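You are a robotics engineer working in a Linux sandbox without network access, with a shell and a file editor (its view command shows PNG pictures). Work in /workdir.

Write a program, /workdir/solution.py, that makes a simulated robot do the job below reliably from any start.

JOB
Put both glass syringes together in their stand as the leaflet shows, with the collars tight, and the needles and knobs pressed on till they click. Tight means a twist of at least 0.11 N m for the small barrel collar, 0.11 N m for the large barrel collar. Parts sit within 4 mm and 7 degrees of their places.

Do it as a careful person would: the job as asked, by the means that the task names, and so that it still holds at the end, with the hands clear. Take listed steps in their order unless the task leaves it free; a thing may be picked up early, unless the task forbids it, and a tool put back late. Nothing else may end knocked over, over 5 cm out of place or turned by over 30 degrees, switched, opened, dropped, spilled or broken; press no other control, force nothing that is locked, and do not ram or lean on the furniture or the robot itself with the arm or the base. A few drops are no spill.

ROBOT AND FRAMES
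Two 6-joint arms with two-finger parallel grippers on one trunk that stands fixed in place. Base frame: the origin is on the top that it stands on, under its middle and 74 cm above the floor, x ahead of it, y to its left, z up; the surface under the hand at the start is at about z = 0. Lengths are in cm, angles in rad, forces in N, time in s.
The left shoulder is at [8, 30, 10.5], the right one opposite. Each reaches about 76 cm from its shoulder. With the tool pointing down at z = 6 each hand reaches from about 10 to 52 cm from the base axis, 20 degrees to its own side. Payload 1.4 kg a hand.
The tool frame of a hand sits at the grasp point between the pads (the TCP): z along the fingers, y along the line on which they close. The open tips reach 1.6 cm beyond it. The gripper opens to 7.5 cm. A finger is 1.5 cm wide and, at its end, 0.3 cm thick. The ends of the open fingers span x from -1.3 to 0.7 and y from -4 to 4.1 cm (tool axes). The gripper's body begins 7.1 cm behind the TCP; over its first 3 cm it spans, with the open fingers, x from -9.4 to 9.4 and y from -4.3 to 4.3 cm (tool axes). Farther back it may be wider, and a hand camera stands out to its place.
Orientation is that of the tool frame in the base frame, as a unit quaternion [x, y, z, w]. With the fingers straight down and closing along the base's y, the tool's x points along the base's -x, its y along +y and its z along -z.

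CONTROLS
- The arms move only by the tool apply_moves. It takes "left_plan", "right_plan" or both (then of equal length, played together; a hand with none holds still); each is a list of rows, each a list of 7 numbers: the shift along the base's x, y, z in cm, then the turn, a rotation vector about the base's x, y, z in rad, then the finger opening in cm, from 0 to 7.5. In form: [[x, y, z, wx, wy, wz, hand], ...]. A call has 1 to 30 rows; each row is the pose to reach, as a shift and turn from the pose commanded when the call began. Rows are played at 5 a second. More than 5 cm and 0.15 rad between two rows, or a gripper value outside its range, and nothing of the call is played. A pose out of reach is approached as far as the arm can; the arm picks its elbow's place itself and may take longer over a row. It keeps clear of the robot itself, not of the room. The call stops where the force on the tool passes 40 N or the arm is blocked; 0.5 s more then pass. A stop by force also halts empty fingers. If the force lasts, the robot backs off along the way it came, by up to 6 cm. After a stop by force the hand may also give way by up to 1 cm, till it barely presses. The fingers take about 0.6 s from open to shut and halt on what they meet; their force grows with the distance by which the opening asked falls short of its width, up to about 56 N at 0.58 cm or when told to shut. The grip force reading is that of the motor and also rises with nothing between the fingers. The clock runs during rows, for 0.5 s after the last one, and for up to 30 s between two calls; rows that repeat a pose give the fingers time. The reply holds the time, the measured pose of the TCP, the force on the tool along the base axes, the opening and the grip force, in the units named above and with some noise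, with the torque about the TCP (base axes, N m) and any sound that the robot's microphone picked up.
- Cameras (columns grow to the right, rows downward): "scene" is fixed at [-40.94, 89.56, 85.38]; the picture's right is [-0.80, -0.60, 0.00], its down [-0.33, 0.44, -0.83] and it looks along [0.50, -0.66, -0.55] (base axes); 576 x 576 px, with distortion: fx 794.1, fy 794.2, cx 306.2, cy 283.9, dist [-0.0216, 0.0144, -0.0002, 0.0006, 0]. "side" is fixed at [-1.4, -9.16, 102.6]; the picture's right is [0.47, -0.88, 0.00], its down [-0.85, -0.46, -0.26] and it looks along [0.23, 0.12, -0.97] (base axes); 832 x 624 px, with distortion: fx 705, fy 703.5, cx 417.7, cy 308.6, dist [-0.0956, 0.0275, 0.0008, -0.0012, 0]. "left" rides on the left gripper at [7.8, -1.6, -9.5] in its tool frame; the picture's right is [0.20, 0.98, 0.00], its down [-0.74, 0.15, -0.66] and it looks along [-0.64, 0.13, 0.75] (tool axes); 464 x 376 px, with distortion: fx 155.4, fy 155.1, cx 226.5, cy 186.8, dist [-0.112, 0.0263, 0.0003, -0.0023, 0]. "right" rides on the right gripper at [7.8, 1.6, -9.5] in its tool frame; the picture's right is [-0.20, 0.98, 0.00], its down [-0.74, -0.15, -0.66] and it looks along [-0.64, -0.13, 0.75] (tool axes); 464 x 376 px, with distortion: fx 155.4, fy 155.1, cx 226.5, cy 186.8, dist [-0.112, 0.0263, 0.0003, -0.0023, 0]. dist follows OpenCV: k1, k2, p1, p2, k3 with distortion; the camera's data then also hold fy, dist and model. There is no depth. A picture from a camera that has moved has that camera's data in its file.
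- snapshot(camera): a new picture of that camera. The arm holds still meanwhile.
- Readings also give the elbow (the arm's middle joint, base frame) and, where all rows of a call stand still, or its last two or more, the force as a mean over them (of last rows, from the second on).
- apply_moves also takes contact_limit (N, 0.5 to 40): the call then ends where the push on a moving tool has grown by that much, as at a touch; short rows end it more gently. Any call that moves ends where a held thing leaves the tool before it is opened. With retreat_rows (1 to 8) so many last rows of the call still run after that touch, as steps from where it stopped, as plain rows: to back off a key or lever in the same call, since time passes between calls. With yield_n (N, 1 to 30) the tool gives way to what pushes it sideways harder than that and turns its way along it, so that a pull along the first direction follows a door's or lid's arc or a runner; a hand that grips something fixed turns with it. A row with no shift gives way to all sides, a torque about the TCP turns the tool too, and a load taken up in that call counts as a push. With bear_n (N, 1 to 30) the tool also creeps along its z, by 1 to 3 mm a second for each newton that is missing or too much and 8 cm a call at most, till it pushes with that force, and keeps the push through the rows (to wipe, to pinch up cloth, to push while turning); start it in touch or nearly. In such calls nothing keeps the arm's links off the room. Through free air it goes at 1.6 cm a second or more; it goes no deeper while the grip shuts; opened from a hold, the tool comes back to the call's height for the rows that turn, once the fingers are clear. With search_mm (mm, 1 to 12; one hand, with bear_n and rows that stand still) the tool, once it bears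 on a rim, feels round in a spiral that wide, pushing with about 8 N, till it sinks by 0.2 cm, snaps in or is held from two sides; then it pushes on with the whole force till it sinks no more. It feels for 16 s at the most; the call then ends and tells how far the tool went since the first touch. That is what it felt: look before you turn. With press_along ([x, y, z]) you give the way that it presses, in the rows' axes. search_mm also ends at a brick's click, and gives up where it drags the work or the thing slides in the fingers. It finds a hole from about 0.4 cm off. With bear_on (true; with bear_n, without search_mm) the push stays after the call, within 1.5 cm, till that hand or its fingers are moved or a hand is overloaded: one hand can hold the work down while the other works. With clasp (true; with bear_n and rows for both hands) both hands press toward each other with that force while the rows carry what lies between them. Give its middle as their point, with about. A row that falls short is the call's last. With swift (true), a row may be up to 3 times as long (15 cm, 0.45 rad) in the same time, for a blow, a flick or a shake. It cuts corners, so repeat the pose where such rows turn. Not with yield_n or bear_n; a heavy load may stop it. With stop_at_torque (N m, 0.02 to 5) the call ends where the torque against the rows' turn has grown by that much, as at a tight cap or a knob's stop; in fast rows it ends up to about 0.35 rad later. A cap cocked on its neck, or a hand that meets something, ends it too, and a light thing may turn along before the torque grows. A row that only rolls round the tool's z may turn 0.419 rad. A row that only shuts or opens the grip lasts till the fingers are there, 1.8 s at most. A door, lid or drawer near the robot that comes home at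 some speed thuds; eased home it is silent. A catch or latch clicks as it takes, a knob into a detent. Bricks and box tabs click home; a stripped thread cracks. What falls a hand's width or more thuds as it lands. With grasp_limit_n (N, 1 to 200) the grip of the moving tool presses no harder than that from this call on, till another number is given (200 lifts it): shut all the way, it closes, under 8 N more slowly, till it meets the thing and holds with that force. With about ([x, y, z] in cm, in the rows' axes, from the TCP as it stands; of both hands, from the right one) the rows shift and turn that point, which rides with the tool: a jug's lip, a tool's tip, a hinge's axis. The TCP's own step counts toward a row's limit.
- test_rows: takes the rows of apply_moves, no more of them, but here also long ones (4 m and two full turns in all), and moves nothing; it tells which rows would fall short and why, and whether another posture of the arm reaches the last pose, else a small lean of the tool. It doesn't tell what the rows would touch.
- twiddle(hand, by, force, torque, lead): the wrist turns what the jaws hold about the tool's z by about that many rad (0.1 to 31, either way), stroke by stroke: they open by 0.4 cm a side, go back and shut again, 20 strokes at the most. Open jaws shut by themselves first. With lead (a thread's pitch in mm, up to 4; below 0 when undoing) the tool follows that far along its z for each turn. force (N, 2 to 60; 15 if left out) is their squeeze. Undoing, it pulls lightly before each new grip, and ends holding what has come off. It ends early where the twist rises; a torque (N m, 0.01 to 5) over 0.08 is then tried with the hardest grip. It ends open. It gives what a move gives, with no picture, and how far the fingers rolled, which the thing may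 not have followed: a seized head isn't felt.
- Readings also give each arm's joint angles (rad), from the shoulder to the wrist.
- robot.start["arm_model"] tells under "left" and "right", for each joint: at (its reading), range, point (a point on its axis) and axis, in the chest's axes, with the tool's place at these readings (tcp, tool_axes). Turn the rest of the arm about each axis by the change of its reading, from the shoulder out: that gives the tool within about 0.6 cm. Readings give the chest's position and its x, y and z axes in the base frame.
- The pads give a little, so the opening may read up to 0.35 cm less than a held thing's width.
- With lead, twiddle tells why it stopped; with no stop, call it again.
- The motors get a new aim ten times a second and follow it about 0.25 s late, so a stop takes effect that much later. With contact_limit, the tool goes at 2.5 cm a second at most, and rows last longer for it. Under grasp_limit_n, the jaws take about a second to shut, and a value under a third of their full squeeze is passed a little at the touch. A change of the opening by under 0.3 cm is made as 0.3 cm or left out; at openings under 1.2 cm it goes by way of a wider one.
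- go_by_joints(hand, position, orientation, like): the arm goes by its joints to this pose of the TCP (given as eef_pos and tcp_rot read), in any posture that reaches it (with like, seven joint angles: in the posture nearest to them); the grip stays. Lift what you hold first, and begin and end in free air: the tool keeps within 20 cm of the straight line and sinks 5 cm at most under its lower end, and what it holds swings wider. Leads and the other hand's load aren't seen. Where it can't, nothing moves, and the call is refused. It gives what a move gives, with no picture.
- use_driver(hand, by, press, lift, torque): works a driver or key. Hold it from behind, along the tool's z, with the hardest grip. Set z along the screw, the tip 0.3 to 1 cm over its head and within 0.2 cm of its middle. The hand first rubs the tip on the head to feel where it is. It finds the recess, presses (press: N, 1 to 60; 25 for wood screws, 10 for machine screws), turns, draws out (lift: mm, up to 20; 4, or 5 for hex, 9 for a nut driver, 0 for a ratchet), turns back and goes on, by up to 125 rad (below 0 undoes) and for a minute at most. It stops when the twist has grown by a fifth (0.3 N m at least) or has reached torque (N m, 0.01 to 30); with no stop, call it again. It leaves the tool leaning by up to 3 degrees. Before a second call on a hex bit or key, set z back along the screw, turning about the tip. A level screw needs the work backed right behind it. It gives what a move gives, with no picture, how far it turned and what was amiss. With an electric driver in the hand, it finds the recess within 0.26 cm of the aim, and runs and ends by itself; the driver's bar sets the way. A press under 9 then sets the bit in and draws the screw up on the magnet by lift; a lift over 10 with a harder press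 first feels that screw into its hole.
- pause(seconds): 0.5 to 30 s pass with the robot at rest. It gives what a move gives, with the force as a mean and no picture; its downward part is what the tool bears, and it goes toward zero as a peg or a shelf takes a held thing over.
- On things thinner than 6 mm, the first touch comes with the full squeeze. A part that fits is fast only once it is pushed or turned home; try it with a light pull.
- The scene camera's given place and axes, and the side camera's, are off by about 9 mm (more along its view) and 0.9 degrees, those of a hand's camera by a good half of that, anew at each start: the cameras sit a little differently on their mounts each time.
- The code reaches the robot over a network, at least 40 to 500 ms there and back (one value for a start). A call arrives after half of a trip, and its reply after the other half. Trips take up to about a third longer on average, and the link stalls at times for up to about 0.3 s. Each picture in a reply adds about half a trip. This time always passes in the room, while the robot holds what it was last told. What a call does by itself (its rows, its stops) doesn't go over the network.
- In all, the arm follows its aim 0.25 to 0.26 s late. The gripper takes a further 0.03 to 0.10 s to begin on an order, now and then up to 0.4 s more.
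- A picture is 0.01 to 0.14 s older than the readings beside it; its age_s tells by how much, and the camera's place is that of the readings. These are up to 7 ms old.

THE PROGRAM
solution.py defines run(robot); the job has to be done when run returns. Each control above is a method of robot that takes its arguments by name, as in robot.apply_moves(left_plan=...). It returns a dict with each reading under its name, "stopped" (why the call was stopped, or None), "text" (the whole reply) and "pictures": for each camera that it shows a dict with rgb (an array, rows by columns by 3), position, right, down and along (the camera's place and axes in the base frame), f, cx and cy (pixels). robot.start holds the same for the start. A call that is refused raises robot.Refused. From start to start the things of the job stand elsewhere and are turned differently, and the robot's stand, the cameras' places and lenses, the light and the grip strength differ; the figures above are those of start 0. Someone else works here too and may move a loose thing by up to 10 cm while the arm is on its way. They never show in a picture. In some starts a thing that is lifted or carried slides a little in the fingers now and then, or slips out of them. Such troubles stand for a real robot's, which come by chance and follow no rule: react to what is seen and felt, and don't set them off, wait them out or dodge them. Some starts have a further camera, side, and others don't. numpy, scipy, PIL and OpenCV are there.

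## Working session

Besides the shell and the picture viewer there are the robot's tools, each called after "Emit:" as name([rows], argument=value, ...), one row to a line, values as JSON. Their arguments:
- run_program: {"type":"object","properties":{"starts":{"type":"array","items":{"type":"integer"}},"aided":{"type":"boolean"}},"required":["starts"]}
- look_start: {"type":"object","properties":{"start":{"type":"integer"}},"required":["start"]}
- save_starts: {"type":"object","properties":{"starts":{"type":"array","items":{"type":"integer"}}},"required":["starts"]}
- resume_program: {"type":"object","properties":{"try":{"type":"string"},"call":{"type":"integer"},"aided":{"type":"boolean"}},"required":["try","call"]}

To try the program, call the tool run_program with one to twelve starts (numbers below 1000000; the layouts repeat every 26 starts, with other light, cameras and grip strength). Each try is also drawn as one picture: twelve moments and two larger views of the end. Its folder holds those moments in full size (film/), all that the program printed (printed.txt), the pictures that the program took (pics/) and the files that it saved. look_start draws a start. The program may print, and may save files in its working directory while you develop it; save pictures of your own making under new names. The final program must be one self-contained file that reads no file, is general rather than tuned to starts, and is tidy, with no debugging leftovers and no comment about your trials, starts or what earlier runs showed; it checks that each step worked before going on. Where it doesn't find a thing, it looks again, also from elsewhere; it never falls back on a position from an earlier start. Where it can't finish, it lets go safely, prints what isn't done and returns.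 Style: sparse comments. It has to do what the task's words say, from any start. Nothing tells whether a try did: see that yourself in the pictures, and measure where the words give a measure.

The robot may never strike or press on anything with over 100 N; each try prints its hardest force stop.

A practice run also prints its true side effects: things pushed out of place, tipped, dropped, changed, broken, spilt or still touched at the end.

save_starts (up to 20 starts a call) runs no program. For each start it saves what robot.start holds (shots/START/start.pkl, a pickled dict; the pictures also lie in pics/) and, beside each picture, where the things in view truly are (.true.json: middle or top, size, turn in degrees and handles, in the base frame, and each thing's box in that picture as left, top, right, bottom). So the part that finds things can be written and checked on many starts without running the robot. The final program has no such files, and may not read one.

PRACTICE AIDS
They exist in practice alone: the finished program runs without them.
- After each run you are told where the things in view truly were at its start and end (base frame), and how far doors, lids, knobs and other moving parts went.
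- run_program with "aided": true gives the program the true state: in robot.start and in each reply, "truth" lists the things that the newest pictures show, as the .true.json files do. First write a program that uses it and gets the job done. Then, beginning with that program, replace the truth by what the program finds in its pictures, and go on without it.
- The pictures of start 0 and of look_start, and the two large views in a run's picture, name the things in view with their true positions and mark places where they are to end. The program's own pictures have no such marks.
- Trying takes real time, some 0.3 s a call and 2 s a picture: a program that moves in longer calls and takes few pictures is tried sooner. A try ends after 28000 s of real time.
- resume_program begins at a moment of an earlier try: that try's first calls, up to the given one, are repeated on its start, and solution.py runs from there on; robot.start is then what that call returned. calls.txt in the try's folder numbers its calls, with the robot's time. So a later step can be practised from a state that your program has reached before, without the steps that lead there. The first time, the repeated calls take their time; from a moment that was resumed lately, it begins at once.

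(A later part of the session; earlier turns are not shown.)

```bash
cd /workdir && sed -n 1,700p solution.py
```

```text
"""Assembles two glass syringes in their stand with two arms and their hand cameras (cm, rad, N)."""
import collections
import contextlib
import copy
import functools
import itertools
import math

import cv2
import numpy as np
from scipy.linalg import block_diag
from scipy.sparse.csgraph import dijkstra
from scipy.spatial.transform import Rotation

DEG = math.pi / 180
UP = np.array([0.0, 0.0, 1.0])
SIDE = {'left': 1, 'right': -1}
OTHER = {'left': 'right', 'right': 'left', 'small': 'large', 'large': 'small'}


class Trouble(Exception):
    """A step did not work; it may be tried again."""


class Blocked(Trouble):
    """A hand met something on its way."""


class NoRoom(Trouble):
    """No posture fits."""


class Dropped(Trouble):
    """The held part left the fingers."""


# ---------------------------------------------------------------- geometry

def vec(*x):
    return np.array(x, float)


def norm(v):
    return np.linalg.norm(v, axis=-1)


def unit(v):
    return v / (norm(v)[..., None] + 1e-12)


def wrap(a):
    return (a + math.pi) % (2 * math.pi) - math.pi


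def exp_rot(w):
    return cv2.Rodrigues(np.asarray(w, float))[0]


def log_rot(R):
    return Rotation.from_matrix(R).as_rotvec()


def rot(axis, angle):
    """Rotation about a base axis; angle may be an array."""
    c, s = np.cos(angle), np.sin(angle)
    i, j = (axis + 1) % 3, (axis + 2) % 3
    R = np.zeros(np.shape(angle) + (3, 3))
    R[..., axis, axis] = 1
    R[..., i, i] = R[..., j, j] = c
    R[..., j, i], R[..., i, j] = s, -s
    return R


DOWN = np.diag([-1.0, 1.0, -1.0])


def aim(heading, tilt):
    """Tool axes with the fingers tilted from straight down toward a heading, closing level."""
    return rot(2, heading) @ rot(1, -np.asarray(tilt)) @ DOWN


# ---------------------------------------------------------------- arm kinematics

UPPER_ARM, FOREARM, WRIST_LINK, ELBOW_BEND = 26.403, 25.224, 7.398, 0.2402
TOOL = vec(4.4, 0, 16.631)
JOINT_LOW = {'left': vec(-3.019, -1.536, .035, -1.536, -1.536, -2.059),
             'right': vec(-2.583, -1.536, .035, -1.536, -1.536, -2.059)}
JOINT_HIGH = {'left': vec(2.583, 2.059, 3.054, 1.536, 1.536, 2.059),
              'right': vec(3.019, 2.059, 3.054, 1.536, 1.536, 2.059)}


def pivot(hand):
    return vec(6, 30 * SIDE[hand], 10.5)


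def bearing(hand, p):
    return np.arctan2(p[..., 1] - pivot(hand)[1], p[..., 0] - pivot(hand)[0])


def chain(hand, q):
    """Shoulder, elbow, forearm end, wrist centre, TCP, tool axes and wrist-link axes."""
    turn = rot(2, q[..., 0])
    shoulder = pivot(hand) + 2 * turn[..., 0]
    elbow = shoulder + UPPER_ARM * (turn @ rot(1, q[..., 1]))[..., 2]
    fore = elbow + FOREARM * (turn @ rot(1, q[..., 1] + q[..., 2] - ELBOW_BEND))[..., 2]
    link = turn @ rot(1, q[..., 1] + q[..., 2] + q[..., 3] - math.pi)
    wrist = fore - WRIST_LINK * link[..., 2]
    R = link @ rot(0, q[..., 4]) @ rot(2, q[..., 5]) @ DOWN
    return shoulder, elbow, fore, wrist, wrist + R @ TOOL, R, link


def forward(hand, q):
    return chain(hand, q)[4:6]


def inverse(hand, p, R):
    """Elbow-up joint angles, NaN where out of reach."""
    w = p - R @ TOOL - pivot(hand)
    turn = np.arctan2(w[..., 1], w[..., 0])
    M = rot(2, -turn) @ R @ DOWN
    pitch = np.arctan2(M[..., 0, 2], M[..., 2, 2])
    r = np.hypot(w[..., 0], w[..., 1]) - 2 + WRIST_LINK * np.sin(pitch)
    z = w[..., 2] + WRIST_LINK * np.cos(pitch)
    k = (r * r + z * z - UPPER_ARM ** 2 - FOREARM ** 2) / (2 * UPPER_ARM * FOREARM)
    bend = np.arccos(np.where(abs(k) < 1, k, np.nan))
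    lift = np.arctan2(r, z) - np.arctan2(FOREARM * np.sin(bend), UPPER_ARM + FOREARM * k)
    elbow = bend + ELBOW_BEND
    return np.stack([turn, lift, elbow, pitch + math.pi - lift - elbow,
                     np.arcsin(np.clip(-M[..., 1, 2], -1, 1)), np.arctan2(M[..., 1, 0], M[..., 1, 1])], -1)


# ---------------------------------------------------------------- the robot's body as spheres

def finger_spheres():
    profile = [(1.4, -.4, .4, .35), (.9, -.75, .6, .4), (.3, -1.15, .6, .5), (-.5, -1.65, .55, .7), (-1.5, -2.3, .45, 1.0),
               (-2.6, -3.1, .3, 1.4), (-3.8, -4.6, .2, 1.9), (-5.2, -8.3, .3, 2.3), (-6.6, -8.3, .6, 2.3)]
    return np.array([(x, t / 2, z, t / 2) for z, far, near, t in profile
                     for x in np.linspace(far, near, 2 + int((near - far) / max(.7, t)))])


FINGER = finger_spheres()
PALM = np.array([(x, y, -8.4, 1.3) for x in np.linspace(-8.1, 0, 5) for y in np.linspace(-3.6, 3.6, 4)]
                + [(-4.4, 0, z, 3.0) for z in (-11, -13.5, -16)])
CAMERA = np.array([(8.5, -1.75, -10.3, 1.9)] + [(x, -.135 * (x + 4.4), -11.3, .7) for x in (0, 2, 4, 6)])
TIPS = np.r_[FINGER[:, 2] > -2, FINGER[:, 2] > -2]
N_HAND = 2 * len(FINGER) + len(PALM) + len(CAMERA)
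N_ARM = 17


def body(hand, q, opening, load=np.zeros((0, 4))):
    """Spheres [x, y, z, r] of a load given in tool axes, the hand and the arm, in this order."""
    shoulder, elbow, fore, wrist, p, R, link = chain(hand, q)
    finger = FINGER + [0, opening / 2, 0, 0]
    local = np.vstack([load, finger, finger * [1, -1, 1, 1], PALM, CAMERA * [1, SIDE[hand], 1, 1]])
    root = elbow - 6 * (rot(2, q[..., 0]) @ rot(1, q[..., 1] + q[..., 2]))[..., 0]
    x = link[..., 0]
    arm = [(wrist + 5.5 * x, 3.3), (wrist + 7.5 * x, 3.3), (fore, 3.9), ((fore + wrist) / 2 + 3.5 * x, 2.6), (elbow, 4.8)]
    arm += [(root + (fore - root) * t, 4.4 if t < .2 else 3.2) for t in np.linspace(.1, .85, 6)]
    arm += [(shoulder + (elbow - shoulder) * t, 3.6) for t in np.linspace(.1, .85, 6)]
    centres = np.concatenate([local[:, :3] @ np.swapaxes(R, -1, -2) + p[..., None, :],
                              np.stack([c for c, _ in arm], -2)], -2)
    radii = np.broadcast_to(np.r_[local[:, 3], [r for _, r in arm]], centres.shape[:-1])
    return np.concatenate([centres, radii[..., None]], -1)


def segment_gap(S, a, b):
    d = (b - a)[..., None, :]
    v = S[..., :3] - a[..., None, :]
    t = np.clip((v * d).sum(-1) / (d * d).sum(-1), 0, 1)
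    return norm(v - t[..., None] * d) - S[..., 3]


def own_gap(hand, q):
    """Room before the robot would refuse the posture: it keeps the wide-open hand off its own body."""
    shoulder, elbow = chain(hand, q)[:2]
    S = body(hand, q, 7.5)
    H = S[..., :N_HAND, :]
    return np.minimum.reduce([
        segment_gap(H, shoulder, elbow).min(-1) - 3.3,
        (norm(H[..., :3] - shoulder[..., None, :]) - H[..., 3]).min(-1) - 4.5,
        (solid_gaps(H[..., :3], ROBOT_FEET).min(-1) - H[..., 3]).min(-1),
        segment_gap(S, pivot(OTHER[hand]), pivot(OTHER[hand]) + 12 * UP).min(-1) - 6.5,
        segment_gap(S, vec(0, 0, 8), vec(-22, 0, 60)).min(-1) - 2.7])


def mutual_gap(S, T):
    """Least distance between each set of spheres in S and the one set T."""
    a, b = S.astype(np.float32), T.astype(np.float32)
    d = (a[..., :3] ** 2).sum(-1)[..., None] + (b[:, :3] ** 2).sum(-1) - 2 * a[..., :3] @ b[:, :3].T
    return ((np.sqrt(np.maximum(d, 0)) - b[:, 3]).min(-1) - a[..., 3]).min(-1)


# ---------------------------------------------------------------- upright solids

def box(x, y, z0, z1, hx, hy, yaw=0.0):
    return [x, y, z0, z1, hx, hy, 0.0, yaw]


def cylinder(x, y, z0, z1, r):
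    return [x, y, z0, z1, 0.0, 0.0, r, 0.0]


ROBOT_FEET = np.array([cylinder(0, 0, -1, 10, 4.4)] + [solid for y in (-30, 30) for solid in
                                                       (box(6.4, y, -1, 5, 3.6, 10.9), cylinder(6, y, -1, 11, 4))])


def placed(solids, pose):
    S = np.array(solids, float)
    S[:, :2] = S[:, :2] @ rot(2, pose[2])[:2, :2].T + pose[:2]
    S[:, 7] += pose[2]
    return S


def solid_gaps(P, solids):
    """Signed distances [..., solid] of points from the solids."""
    P, S = P.astype(np.float32), solids.astype(np.float32)
    dx, dy = P[..., :1] - S[:, 0], P[..., 1:2] - S[:, 1]
    c, s = np.cos(S[:, 7]), np.sin(S[:, 7])
    u, v = abs(dx * c + dy * s) - S[:, 4], abs(dy * c - dx * s) - S[:, 5]
    a = np.sqrt(np.maximum(u, 0) ** 2 + np.maximum(v, 0) ** 2) + np.minimum(np.maximum(u, v), 0) - S[:, 6]
    b = abs(P[..., 2:3] - (S[:, 2] + S[:, 3]) / 2) - (S[:, 3] - S[:, 2]) / 2
    return np.sqrt(np.maximum(a, 0) ** 2 + np.maximum(b, 0) ** 2) + np.minimum(np.maximum(a, b), 0)


# ---------------------------------------------------------------- what is believed, and the arms

class Belief:
    """Joint Gaussian over the arms' errors and the places of the things."""

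    def __init__(self):
        self.x, self.P = np.zeros(0), np.zeros((0, 0))

    def add(self, mean, spread):
        where = slice(len(self.x), len(self.x) + len(mean))
        self.x, self.P = np.r_[self.x, mean], np.pad(self.P, (0, len(mean)))
        self.reset(where, mean, spread)
        return where

    def reset(self, where, mean, spread):
        self.x[where] = mean
        self.P[where, :] = self.P[:, where] = 0
        self.loosen(where, spread)

    def loosen(self, where, spread):
        spread = np.asarray(spread, float)
        self.P[where, where] += np.diag(spread ** 2) if spread.ndim == 1 else spread @ spread.T

    def fade(self, where, keep, spread):
        self.x[where] *= keep
        self.P[where, :] *= keep
        self.P[:, where] *= keep
        self.loosen(where, spread * math.sqrt(1 - keep ** 2))

    def save(self):
        return self.x.copy(), self.P.copy()

    def restore(self, saved):
        self.x, self.P = saved[0].copy(), saved[1].copy()


# Joint offsets (6), foot shift (3) and tilt (2), flex per N m (4), first joint's play, camera shift (3) and turn (3).
ERROR_MEAN = np.r_[np.zeros(11), vec(.05, .05, .27, .65, -.11) * DEG, np.zeros(6)]
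ERROR_SPREAD = np.r_[vec(.8, .7, .7, 2.5, 2, 2.5) * DEG, .9, .5, .5, vec(.4, 1.2, .02, .05, .08, .25, .03) * DEG,
                     .7, .7, .7, vec(.5, .5, .5) * DEG]
JITTER = np.full(6, .06 * DEG)
JOINT_STIFFNESS = vec(80, 80, 80, 14, 12, 12)
NO_LOAD = np.zeros((0, 4))


def joint_lines(hand, q):
    """Axis and a point of each joint, [..., 6, 3]."""
    shoulder, elbow, fore, wrist, _, R, link = chain(hand, q)
    side = link[..., 1]
    return (np.stack([0 * side + UP, side, side, side, link[..., 0], -R[..., 2]], -2),
            np.stack([0 * side + pivot(hand), shoulder, elbow, fore, wrist, wrist], -2))


def joint_torques(hand, q, point, force):
    axes, origins = joint_lines(hand, q)
    return (np.cross(point[..., None, :] - origins, force) * axes).sum(-1) / 100


def weight_torques(hand, q):
    """Of joints 2 to 5."""
    shoulder, elbow, fore, wrist, _, R, _ = chain(hand, q)
    axes, origins = joint_lines(hand, q)
    masses = vec(1.2, 1.0, .45, 1.0) * .0981
    centres = np.stack([(shoulder + elbow) / 2, (elbow + fore) / 2, (fore + wrist) / 2, wrist + R @ vec(.3, 0, 6.2)], -2)
    beyond = np.triu(np.ones((4, 4))) * masses
    lever = beyond @ centres - beyond.sum(1)[:, None] * origins[..., 1:5, :]
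    return (np.cross(lever, -UP) * axes[..., 1:5, :]).sum(-1)


class Arm:
    """Motor angles are what the robot reads; link angles are where the arm truly is."""

    def __init__(self, hand, belief, start):
        self.hand, self.belief = hand, belief
        self.where, self.jitter = belief.add(ERROR_MEAN, ERROR_SPREAD), belief.add(np.zeros(6), JITTER)
        self.motors, self.play = None, 0.0
        self.opening, self.load, self.held, self.grip_width = 7.5, NO_LOAD, None, 0.0
        self.push, self.strain, self.shunned = np.zeros(6), np.zeros(4), []
        self.read(start)
        picture = start['pictures'][hand]
        p, R = forward(hand, self.motors)
        self.lens_place, self.lens_axes = (picture['position'] - p) @ R, R.T @ picture_axes(picture)

    def read(self, reply):
        j, s = reply[self.hand + '_joint angles'], SIDE[self.hand]
        rough = vec(-s * j[0], j[1], j[3], j[4], s * (j[5] - math.pi / 2), s * j[6])
        fine = inverse(self.hand, vec(*reply[self.hand + '_eef_pos']), forward(self.hand, rough)[1])
        q = fine if np.all(abs(fine - rough) < .02) else rough
        if self.motors is not None:
            self.play = self.play_at(q[0])
            self.belief.fade(self.jitter, math.exp(-math.sqrt(norm(q - self.motors))), JITTER)
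        self.motors = q
        self.width = reply[self.hand + '_opening']
        self.force = vec(*reply[self.hand + '_ft_force'])
        self.torque = vec(*reply[self.hand + '_wrist_torque'])

    def play_at(self, turn):
        return float(np.clip(self.play + (turn - self.motors[0]) / (.11 * DEG), -1, 1))

    @property
    def error(self):
        return self.belief.x[self.where]

    def footing(self):
        T, foot = exp_rot(np.r_[self.error[9:11], 0]), pivot(self.hand) * [1, 1, 0]
        return T, foot - T @ foot + self.error[6:9]

    def slack(self, links, play):
        """Link angles less motor angles."""
        d = np.zeros(np.shape(links)) + self.error[:6] + self.belief.x[self.jitter]
        d[..., 0] += self.error[15] * play
        d[..., 1:5] += self.error[11:15] * (weight_torques(self.hand, links) + self.strain)
        return d

    def to_links(self, motors, play):
        return motors + self.slack(motors + self.error[:6], play)

    def to_motors(self, links, play=0.0):
        return links - self.slack(links, play)

    @property
    def links(self):
        return self.to_links(self.motors, self.play)

    def pose(self, links=None):
        T, t = self.footing()
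        p, R = forward(self.hand, self.links if links is None else links)
        return p @ T.T + t, T @ R

    def reach(self, p, R):
        T, t = self.footing()
        return inverse(self.hand, (p - t) @ T, T.T @ R)

    def aimed(self, p, R):
        """The pose that would be read with the TCP truly at p, R."""
        links = self.reach(p, R)
        if self.leeway(links) < -.03:
            raise Trouble('a pose is out of the %s hand\'s reach' % self.hand)
        return forward(self.hand, self.to_motors(links, self.play_at(self.to_motors(links)[0])))

    def give(self, links, point, force):
        """How far the joints must be asked beyond where they are to press down on the point."""
        return joint_torques(self.hand, links, point, -force * UP) / JOINT_STIFFNESS

    def dislike(self, links):
        """Cost of a posture: a wrist turned far, a joint near its end, or one like a posture that failed."""
        cost = .35 * abs(links[..., 4]) + .25 * abs(links[..., 5]) + 6 * np.maximum(.2 - self.leeway(links), 0)
        for failed in self.shunned:
            cost = cost + 2 * np.exp(-(norm(links - failed) / .4) ** 2)
        return np.nan_to_num(cost, nan=99)

    def leeway(self, links):
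        """Angle left to the nearest joint limit; the reach that is left counts as 0.04 a cm."""
        q = self.to_motors(links)
        limits = np.minimum(q - JOINT_LOW[self.hand], JOINT_HIGH[self.hand] - q).min(-1)
        return np.nan_to_num(np.minimum(limits, 2 - 2 * np.cos((q[..., 2] - ELBOW_BEND) / 2)), nan=-9)

    def spheres(self, links=None, opening=None, load=None):
        S = body(self.hand, self.links if links is None else links, self.opening if opening is None else opening,
                 self.load if load is None else load)
        T, t = self.footing()
        S[..., :3] = S[..., :3] @ T.T + t
        return S

    def motors_of(self, picture):
        R = picture_axes(picture) @ self.lens_axes.T
        q = inverse(self.hand, picture['position'] - R @ self.lens_place, R)
        return q if np.all(abs(q - self.motors) < .05) else self.motors

    def lens(self, links):
        """True place and axes of the hand's camera."""
        p, R = self.pose(links)
        return p + R @ (self.lens_place + self.error[16:19]), R @ exp_rot(self.error[19:22]) @ self.lens_axes

    def frame(self):
        return self.pose()

    def jacobian(self, point, links=None, play=None, lens=False):
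        """Shift of a point riding on the tool or on its camera, and its turn, for each term of the belief."""
        links, play = (self.links, self.play) if links is None else (links, play)
        axes, origins = joint_lines(self.hand, links)
        full = np.zeros((6, len(self.belief.x)))
        J = full[:, self.where]
        J[:, :6] = full[:, self.jitter] = np.c_[np.cross(axes, point - origins), axes].T
        J[:3, 6:9] = np.eye(3)
        J[:3, 9:11], J[3:5, 9:11] = np.cross(np.eye(3)[:2], point - pivot(self.hand) * [1, 1, 0]).T, np.eye(2)
        J[:, 11:15] = J[:, 1:5] * weight_torques(self.hand, links)
        J[:, 15] = J[:, 0] * play
        if lens:
            J[:, 16:] = about(np.kron(np.eye(2), self.pose(links)[1]), point - self.lens(links)[0])
        return full


def about(J, lever):
    """The same shifts and turns, told of a point that lies lever away."""
    return np.vstack([J[:3] + np.cross(J[3:].T, lever).T, J[3:]])


def picture_axes(picture):
    u, _, v = np.linalg.svd(np.array([picture['right'], picture['down'], picture['along']], float).T)
    return u @ v


# ---------------------------------------------------------------- free space and paths

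JOINT_COST = vec(36, 34, 30, 24, 20, 14)


class Space:
    """Room for one arm among named solids. Fingertips and load may touch the soft ones."""

    def __init__(self, arm, solids, other=None, soft=()):
        self.arm, self.other, self.soft = arm, other, soft
        self.solids = np.vstack(list(solids.values()))
        self.is_soft = np.concatenate([[name in soft] * len(s) for name, s in solids.items()]).astype(bool)

    def gap(self, links, opening=None, load=None, leeway=.03):
        arm = self.arm
        load = arm.load if load is None else load
        out = np.full(links.shape[:-1], -9.0)
        ok = arm.leeway(links) > leeway
        if not ok.any():
            return out
        S = arm.spheres(links[ok], opening, load)
        tips = np.r_[np.ones(len(load), bool), TIPS, np.zeros(N_HAND + N_ARM - len(TIPS), bool)]
        G = solid_gaps(S[..., :3], self.solids)
        G[:, tips[:, None] & self.is_soft] = 99
        gap = np.minimum((G.min(-1) - S[..., 3]).min(-1), 2 * own_gap(arm.hand, arm.to_motors(links[ok])) - 1.4)
        if self.other is not None:
            gap = np.minimum(gap, mutual_gap(S, self.other) - 1)
        out[ok] = gap
        return out

    def route(self, start, goal, vias, room):
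        """Shortest chain of straight joint moves, or None. Less room is accepted near tight ends."""
        ends = np.array([start, goal])
        tight, tips = self.gap(ends, leeway=-.2), self.arm.pose(ends)[0]

        def clear(a, b):
            links = a + np.linspace(0, 1, 2 + int(abs((b - a) * JOINT_COST).max() / 1.2))[:, None] * (b - a)
            away = norm(self.arm.pose(links)[0][:, None] - tips)
            need = np.minimum((tight + .2 * np.maximum(away - 1.5, 0)).min(-1) - .3, room)
            return np.all(self.gap(links, leeway=min(.02, self.arm.leeway(start) - .01)) > need)

        if clear(start, goal):
            return [start, goal]
        nodes = np.vstack([ends, vias[self.gap(vias) > np.minimum(room, tight.min() + .5)]])
        cost = norm((nodes[:, None] - nodes) * JOINT_COST) + 4
        cost[0, 1] = cost[1, 0] = 0
        checked = set()
        for _ in range(400):
            before = dijkstra(cost, indices=1, return_predecessors=True)[1]
            if before[0] < 0:
                break
            way = [0]
            while way[-1] != 1:
                way.append(before[way[-1]])
            for a, b in zip(way, way[1:]):
                if (a, b) not in checked and not clear(nodes[a], nodes[b]):
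                    cost[a, b] = cost[b, a] = 0
                    break
                checked.add((a, b))
            else:
                return [nodes[i] for i in way]
        return None


# ---------------------------------------------------------------- the things of the job

SIZES = ('small', 'large')
SLOT = {'small': -5.0, 'large': 5.0}
BARREL_RADIUS = {'small': 1.0, 'large': 1.2}
BARREL_LENGTH = {'small': 7.4, 'large': 8.6}
PLUNGER_LENGTH = {'small': 9.2, 'large': 10.4}
SLEEVE_TOP, BRIDGE_TOP, BARREL_SEAT, PLUNGER_SEAT, NOZZLE = 11.8, 9.6, 8.6, 1.3, 1.0
NEEDLE_LENGTH, NEEDLE_OUT, KNOB_HEIGHT, KNOB_DEPTH = 6.3, 5.7, 1.6, .9
COLLAR_HEIGHT, COLLAR_REST, COLLAR_HOME = 1.3, .45, .75


def rod(z0, z1, r):
    return cylinder(0, 0, z0, z1, r)


def ring(x, z, r):
    return cylinder(x, 0, z, z, r)


def shapes():
    """Opaque solids of each thing, and those that only show as edges."""
    R, H = BARREL_RADIUS, BARREL_LENGTH
    out = {
        'leaflet': ([box(0, z * .29, z, z + 4, 21, 9.65 - z * .29) for z in range(0, 26, 4)], []),
        'stand': ([box(0, 0, 0, 1.3, 11, 5), box(0, 0, 9, BRIDGE_TOP, 10.5, 2.23)]
                  + [cylinder(x, 0, 1.3, 9, .56) for x in (-9.2, 9.2)] + [cylinder(SLOT[s], 0, BRIDGE_TOP, SLEEVE_TOP, 1.9) for s in SIZES],
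                  [ring(SLOT[s], SLEEVE_TOP, R[s] + .03) for s in SIZES]),
        'barrel block': ([box(0, 0, 0, 3.4, 8, 2.5)], [ring(SLOT[s], 3.4, R[s] + .1) for s in SIZES]),
        'plunger block': ([box(0, 0, 0, 1.6, 8, 2.5)], [ring(SLOT[s], 1.6, R[s] - .15) for s in SIZES]),
        'needle block': ([box(0, 0, 0, 4.4, 6, 2.5)], [])}
    for s in SIZES:
        r, band = R[s] - .04, H[s] - 1.25
        out[s + ' barrel'] = ([rod(band, H[s], r), rod(NOZZLE, 1.72, r), rod(0, NOZZLE, .18)],
                              [rod(1.72, band, r - .02), ring(0, H[s], r - .18), ring(0, 1.72, r - .1)])
        out[s + ' plunger'] = ([rod(0, 1.13, R[s] - .25), rod(1.13, PLUNGER_LENGTH[s], .27)], [])
        out[s + ' needle'] = ([rod(5.5, NEEDLE_LENGTH, .31)], [rod(0, 5.5, .28)])
        out[s + ' collar'] = ([rod(0, COLLAR_HEIGHT, R[s] + .4)], [ring(0, COLLAR_HEIGHT, .35)])
        out[s + ' knob'] = ([rod(.61, KNOB_HEIGHT, 1.17), rod(0, .61, .63)], [])
    return out


BOX_EDGES = np.array([(a, b) for a, b in itertools.combinations(itertools.product((-1, 1), repeat=3), 2)
                      if np.sum(np.not_equal(a, b)) == 1], float)


def outline(solids, eye, step):
    """Points and tangents along the edges and silhouettes of solids that lie square to their frame."""
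    P, T = [], []

    def line(a, b):
        n = int(norm(b - a) / step + .3)
        P.append(a + (np.arange(n)[:, None] + 1) / (n + 1) * (b - a))
        T.append(np.tile(unit(b - a), (n, 1)))

    for x, y, z0, z1, hx, hy, r, _ in solids:
        if r == 0:
            for a, b in BOX_EDGES * [hx, hy, (z1 - z0) / 2] + [x, y, (z0 + z1) / 2]:
                line(a, b)
            continue
        d = eye[:2] - [x, y]
        toward, half = math.atan2(d[1], d[0]), math.acos(min(1, r / norm(d)))
        for a in (toward - half, toward + half):
            foot = vec(x + r * math.cos(a), y + r * math.sin(a), 0)
            line(foot + z0 * UP, foot + z1 * UP)
        axes = rot(2, np.linspace(0, 2 * math.pi, max(6, int(7 * r / step)), endpoint=False) + toward)
        for z in {z0, z1}:
            P.append(r * axes[..., 0] + [x, y, z])
            T.append(axes[..., 1])
    return np.vstack(P), np.vstack(T)


def hidden(P, eye, solids, skin=.04):
    """Whether solids that lie square to their frame stand between the points and the eye."""
    d = np.where(abs(eye - P) < 1e-9, 1e-9, eye - P)
    out = np.zeros(len(P), bool)
    for x, y, z0, z1, hx, hy, r, _ in solids:
        o, half = P - [x, y, (z0 + z1) / 2], vec(hx + r, hy + r, (z1 - z0) / 2) - skin
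        a, b = (-half - o) / d, (half - o) / d
        enter, leave = np.maximum(np.minimum(a, b).max(1), 0), np.minimum(np.maximum(a, b).min(1), 1)
        if r:
            dd, od = (d[:, :2] ** 2).sum(1), (o * d)[:, :2].sum(1)
            root = np.sqrt(np.maximum(od * od - dd * ((o[:, :2] ** 2).sum(1) - (r - skin) ** 2), 0))
            enter, leave = np.maximum(enter, (-od - root) / dd), np.minimum(leave, (-od + root) / dd)
        out |= leave > enter
    return out


def spread_of(side, up, lean, yaw=0.0):
    return vec(side, side, up, lean * DEG, lean * DEG, yaw * DEG)


class Thing:
    """A body whose pose is believed in the frame of its parent: the table (None), a thing or an arm."""

    def __init__(self, name, opaque, clear, belief):
        self.name, self.kind, self.size = name, name.split()[-1], name.split()[0]
        self.opaque, self.solids = np.array(opaque, float), np.array(opaque + clear, float)
        self.height, self.oblong = self.solids[:, 3].max(), self.opaque[0, 6] == 0
        self.belief, self.where = belief, belief.add(np.zeros(6), np.zeros(6))
        self.parent, self.turn, self.found, self.ever_found = None, np.eye(3), False, False
        self.home, self.home_x, self.home_z = None, 0.0, 0.0
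        self.screwed, self.stuck_at, self.undone, self.fast = 0.0, -math.inf, False, False

    def base(self):
        return self.parent.frame() if self.parent else (np.zeros(3), np.eye(3))

    def frame(self):
        (p, R), x = self.base(), self.belief.x[self.where]
        return p + R @ x[:3], R @ exp_rot(x[3:]) @ self.turn

    def point(self, z, x=0.0):
        p, R = self.frame()
        return p + R @ vec(x, 0, z)

    def local(self, point):
        p, R = self.frame()
        return (point - p) @ R

    @property
    def yaw(self):
        R = self.frame()[1]
        return math.atan2(R[1, 0], R[0, 0])

    @property
    def root(self):
        """The thing on the table, or the arm, that carries it."""
        return self.parent.root if isinstance(self.parent, Thing) else self.parent or self

    @property
    def known(self):
        return self.found and (not isinstance(self.parent, Thing) or self.parent.known)

    def jacobian(self, point):
        J = self.parent.jacobian(point) if self.parent else np.zeros((6, len(self.belief.x)))
        J[:, self.where] += about(np.kron(np.eye(2), self.base()[1]), point - self.frame()[0])
        return J

    def put(self, parent, p, R, spread, pivot_z=0.0):
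        """Believes it at the world pose p, R, carried by parent."""
        self.parent, self.found = parent, True
        origin, axes = self.base()
        self.turn = axes.T @ R
        self.belief.reset(self.where, np.r_[(p - origin) @ axes, 0, 0, 0], np.zeros(6))
        self.loosen(spread, pivot_z)

    def seat(self, parent, z, x, spread, pivot_z=0.0):
        self.put(parent, parent.point(z, x), parent.frame()[1], spread, pivot_z)

    def swap(self, twin):
        self.where, twin.where = twin.where, self.where

    def shift(self, up):
        self.belief.x[self.where][:3] += up * self.turn[:, 2]

    def loosen(self, spread, pivot_z=0.0):
        """Adds doubt, told in its own axes about the point pivot_z up its axis."""
        self.belief.loosen(self.where, np.kron(np.eye(2), self.turn) @ about(np.diag(spread), -pivot_z * UP))

    def wander(self, far):
        self.loosen(spread_of(far, 0, 0, 5 * far * self.oblong))

    def upright(self):
        """Its solids in the world, with any lean left out."""
        S = self.solids[self.solids[:, 3] > self.solids[:, 2]]
        return placed(S + self.point(0)[2] * vec(0, 0, 1, 1, 0, 0, 0, 0), np.r_[self.point(self.height / 2)[:2], self.yaw])

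    def spheres(self):
        """Of a round part, in the world."""
        return np.array([(*self.point(z), r) for _, _, z0, z1, _, _, r, _ in self.solids if z1 > z0
                         for z in np.linspace(z0 + min(r, (z1 - z0) / 2), z1 - min(r, (z1 - z0) / 2), 1 + int((z1 - z0) / 1.1))])


class Spot:
    """A place on the table."""

    def __init__(self, foot):
        self.foot = foot

    def point(self, z, x=0.0):
        return self.foot + z * UP


class Scene:
    def __init__(self, belief, wall):
        self.belief, self.wall, self.back, self.left = belief, wall, 66.0, 60.0
        self.things = {name: Thing(name, *shape, belief) for name, shape in shapes().items()}

    def __getitem__(self, name):
        return self.things[name]

    def known(self):
        return [thing for thing in self.things.values() if thing.known]

    def family(self, thing):
        """The thing and all that it carries."""
        return [thing] + [t for child in self.things.values() if child.parent is thing for t in self.family(child)]

    def overhang(self, part):
        """How far what the part carries hangs under its foot."""
        return part.point(0)[2] - min(t.point(0)[2] for t in self.family(part))

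    def solids(self, without=()):
        out = {'table': [box(30, 0, -20, 0, 200, 200)],
               'walls': [box(0, self.wall - 50, 0, 200, 200, 50), box(self.back + 50, 0, 0, 200, 50, 200)]}
        if not self['leaflet'].found:
            out['unseen leaflet'] = [box(103, 0, 0, 200, 50, 200), box(95, 0, 0, 16, 50, 200)]
        if not all(self[name].ever_found for name in ('stand', 'barrel block', 'plunger block')):
            out['unseen things'] = [box(43, 0, 0, 12, 23, 80), box(12, 0, 0, 12, 12, 19)]
```

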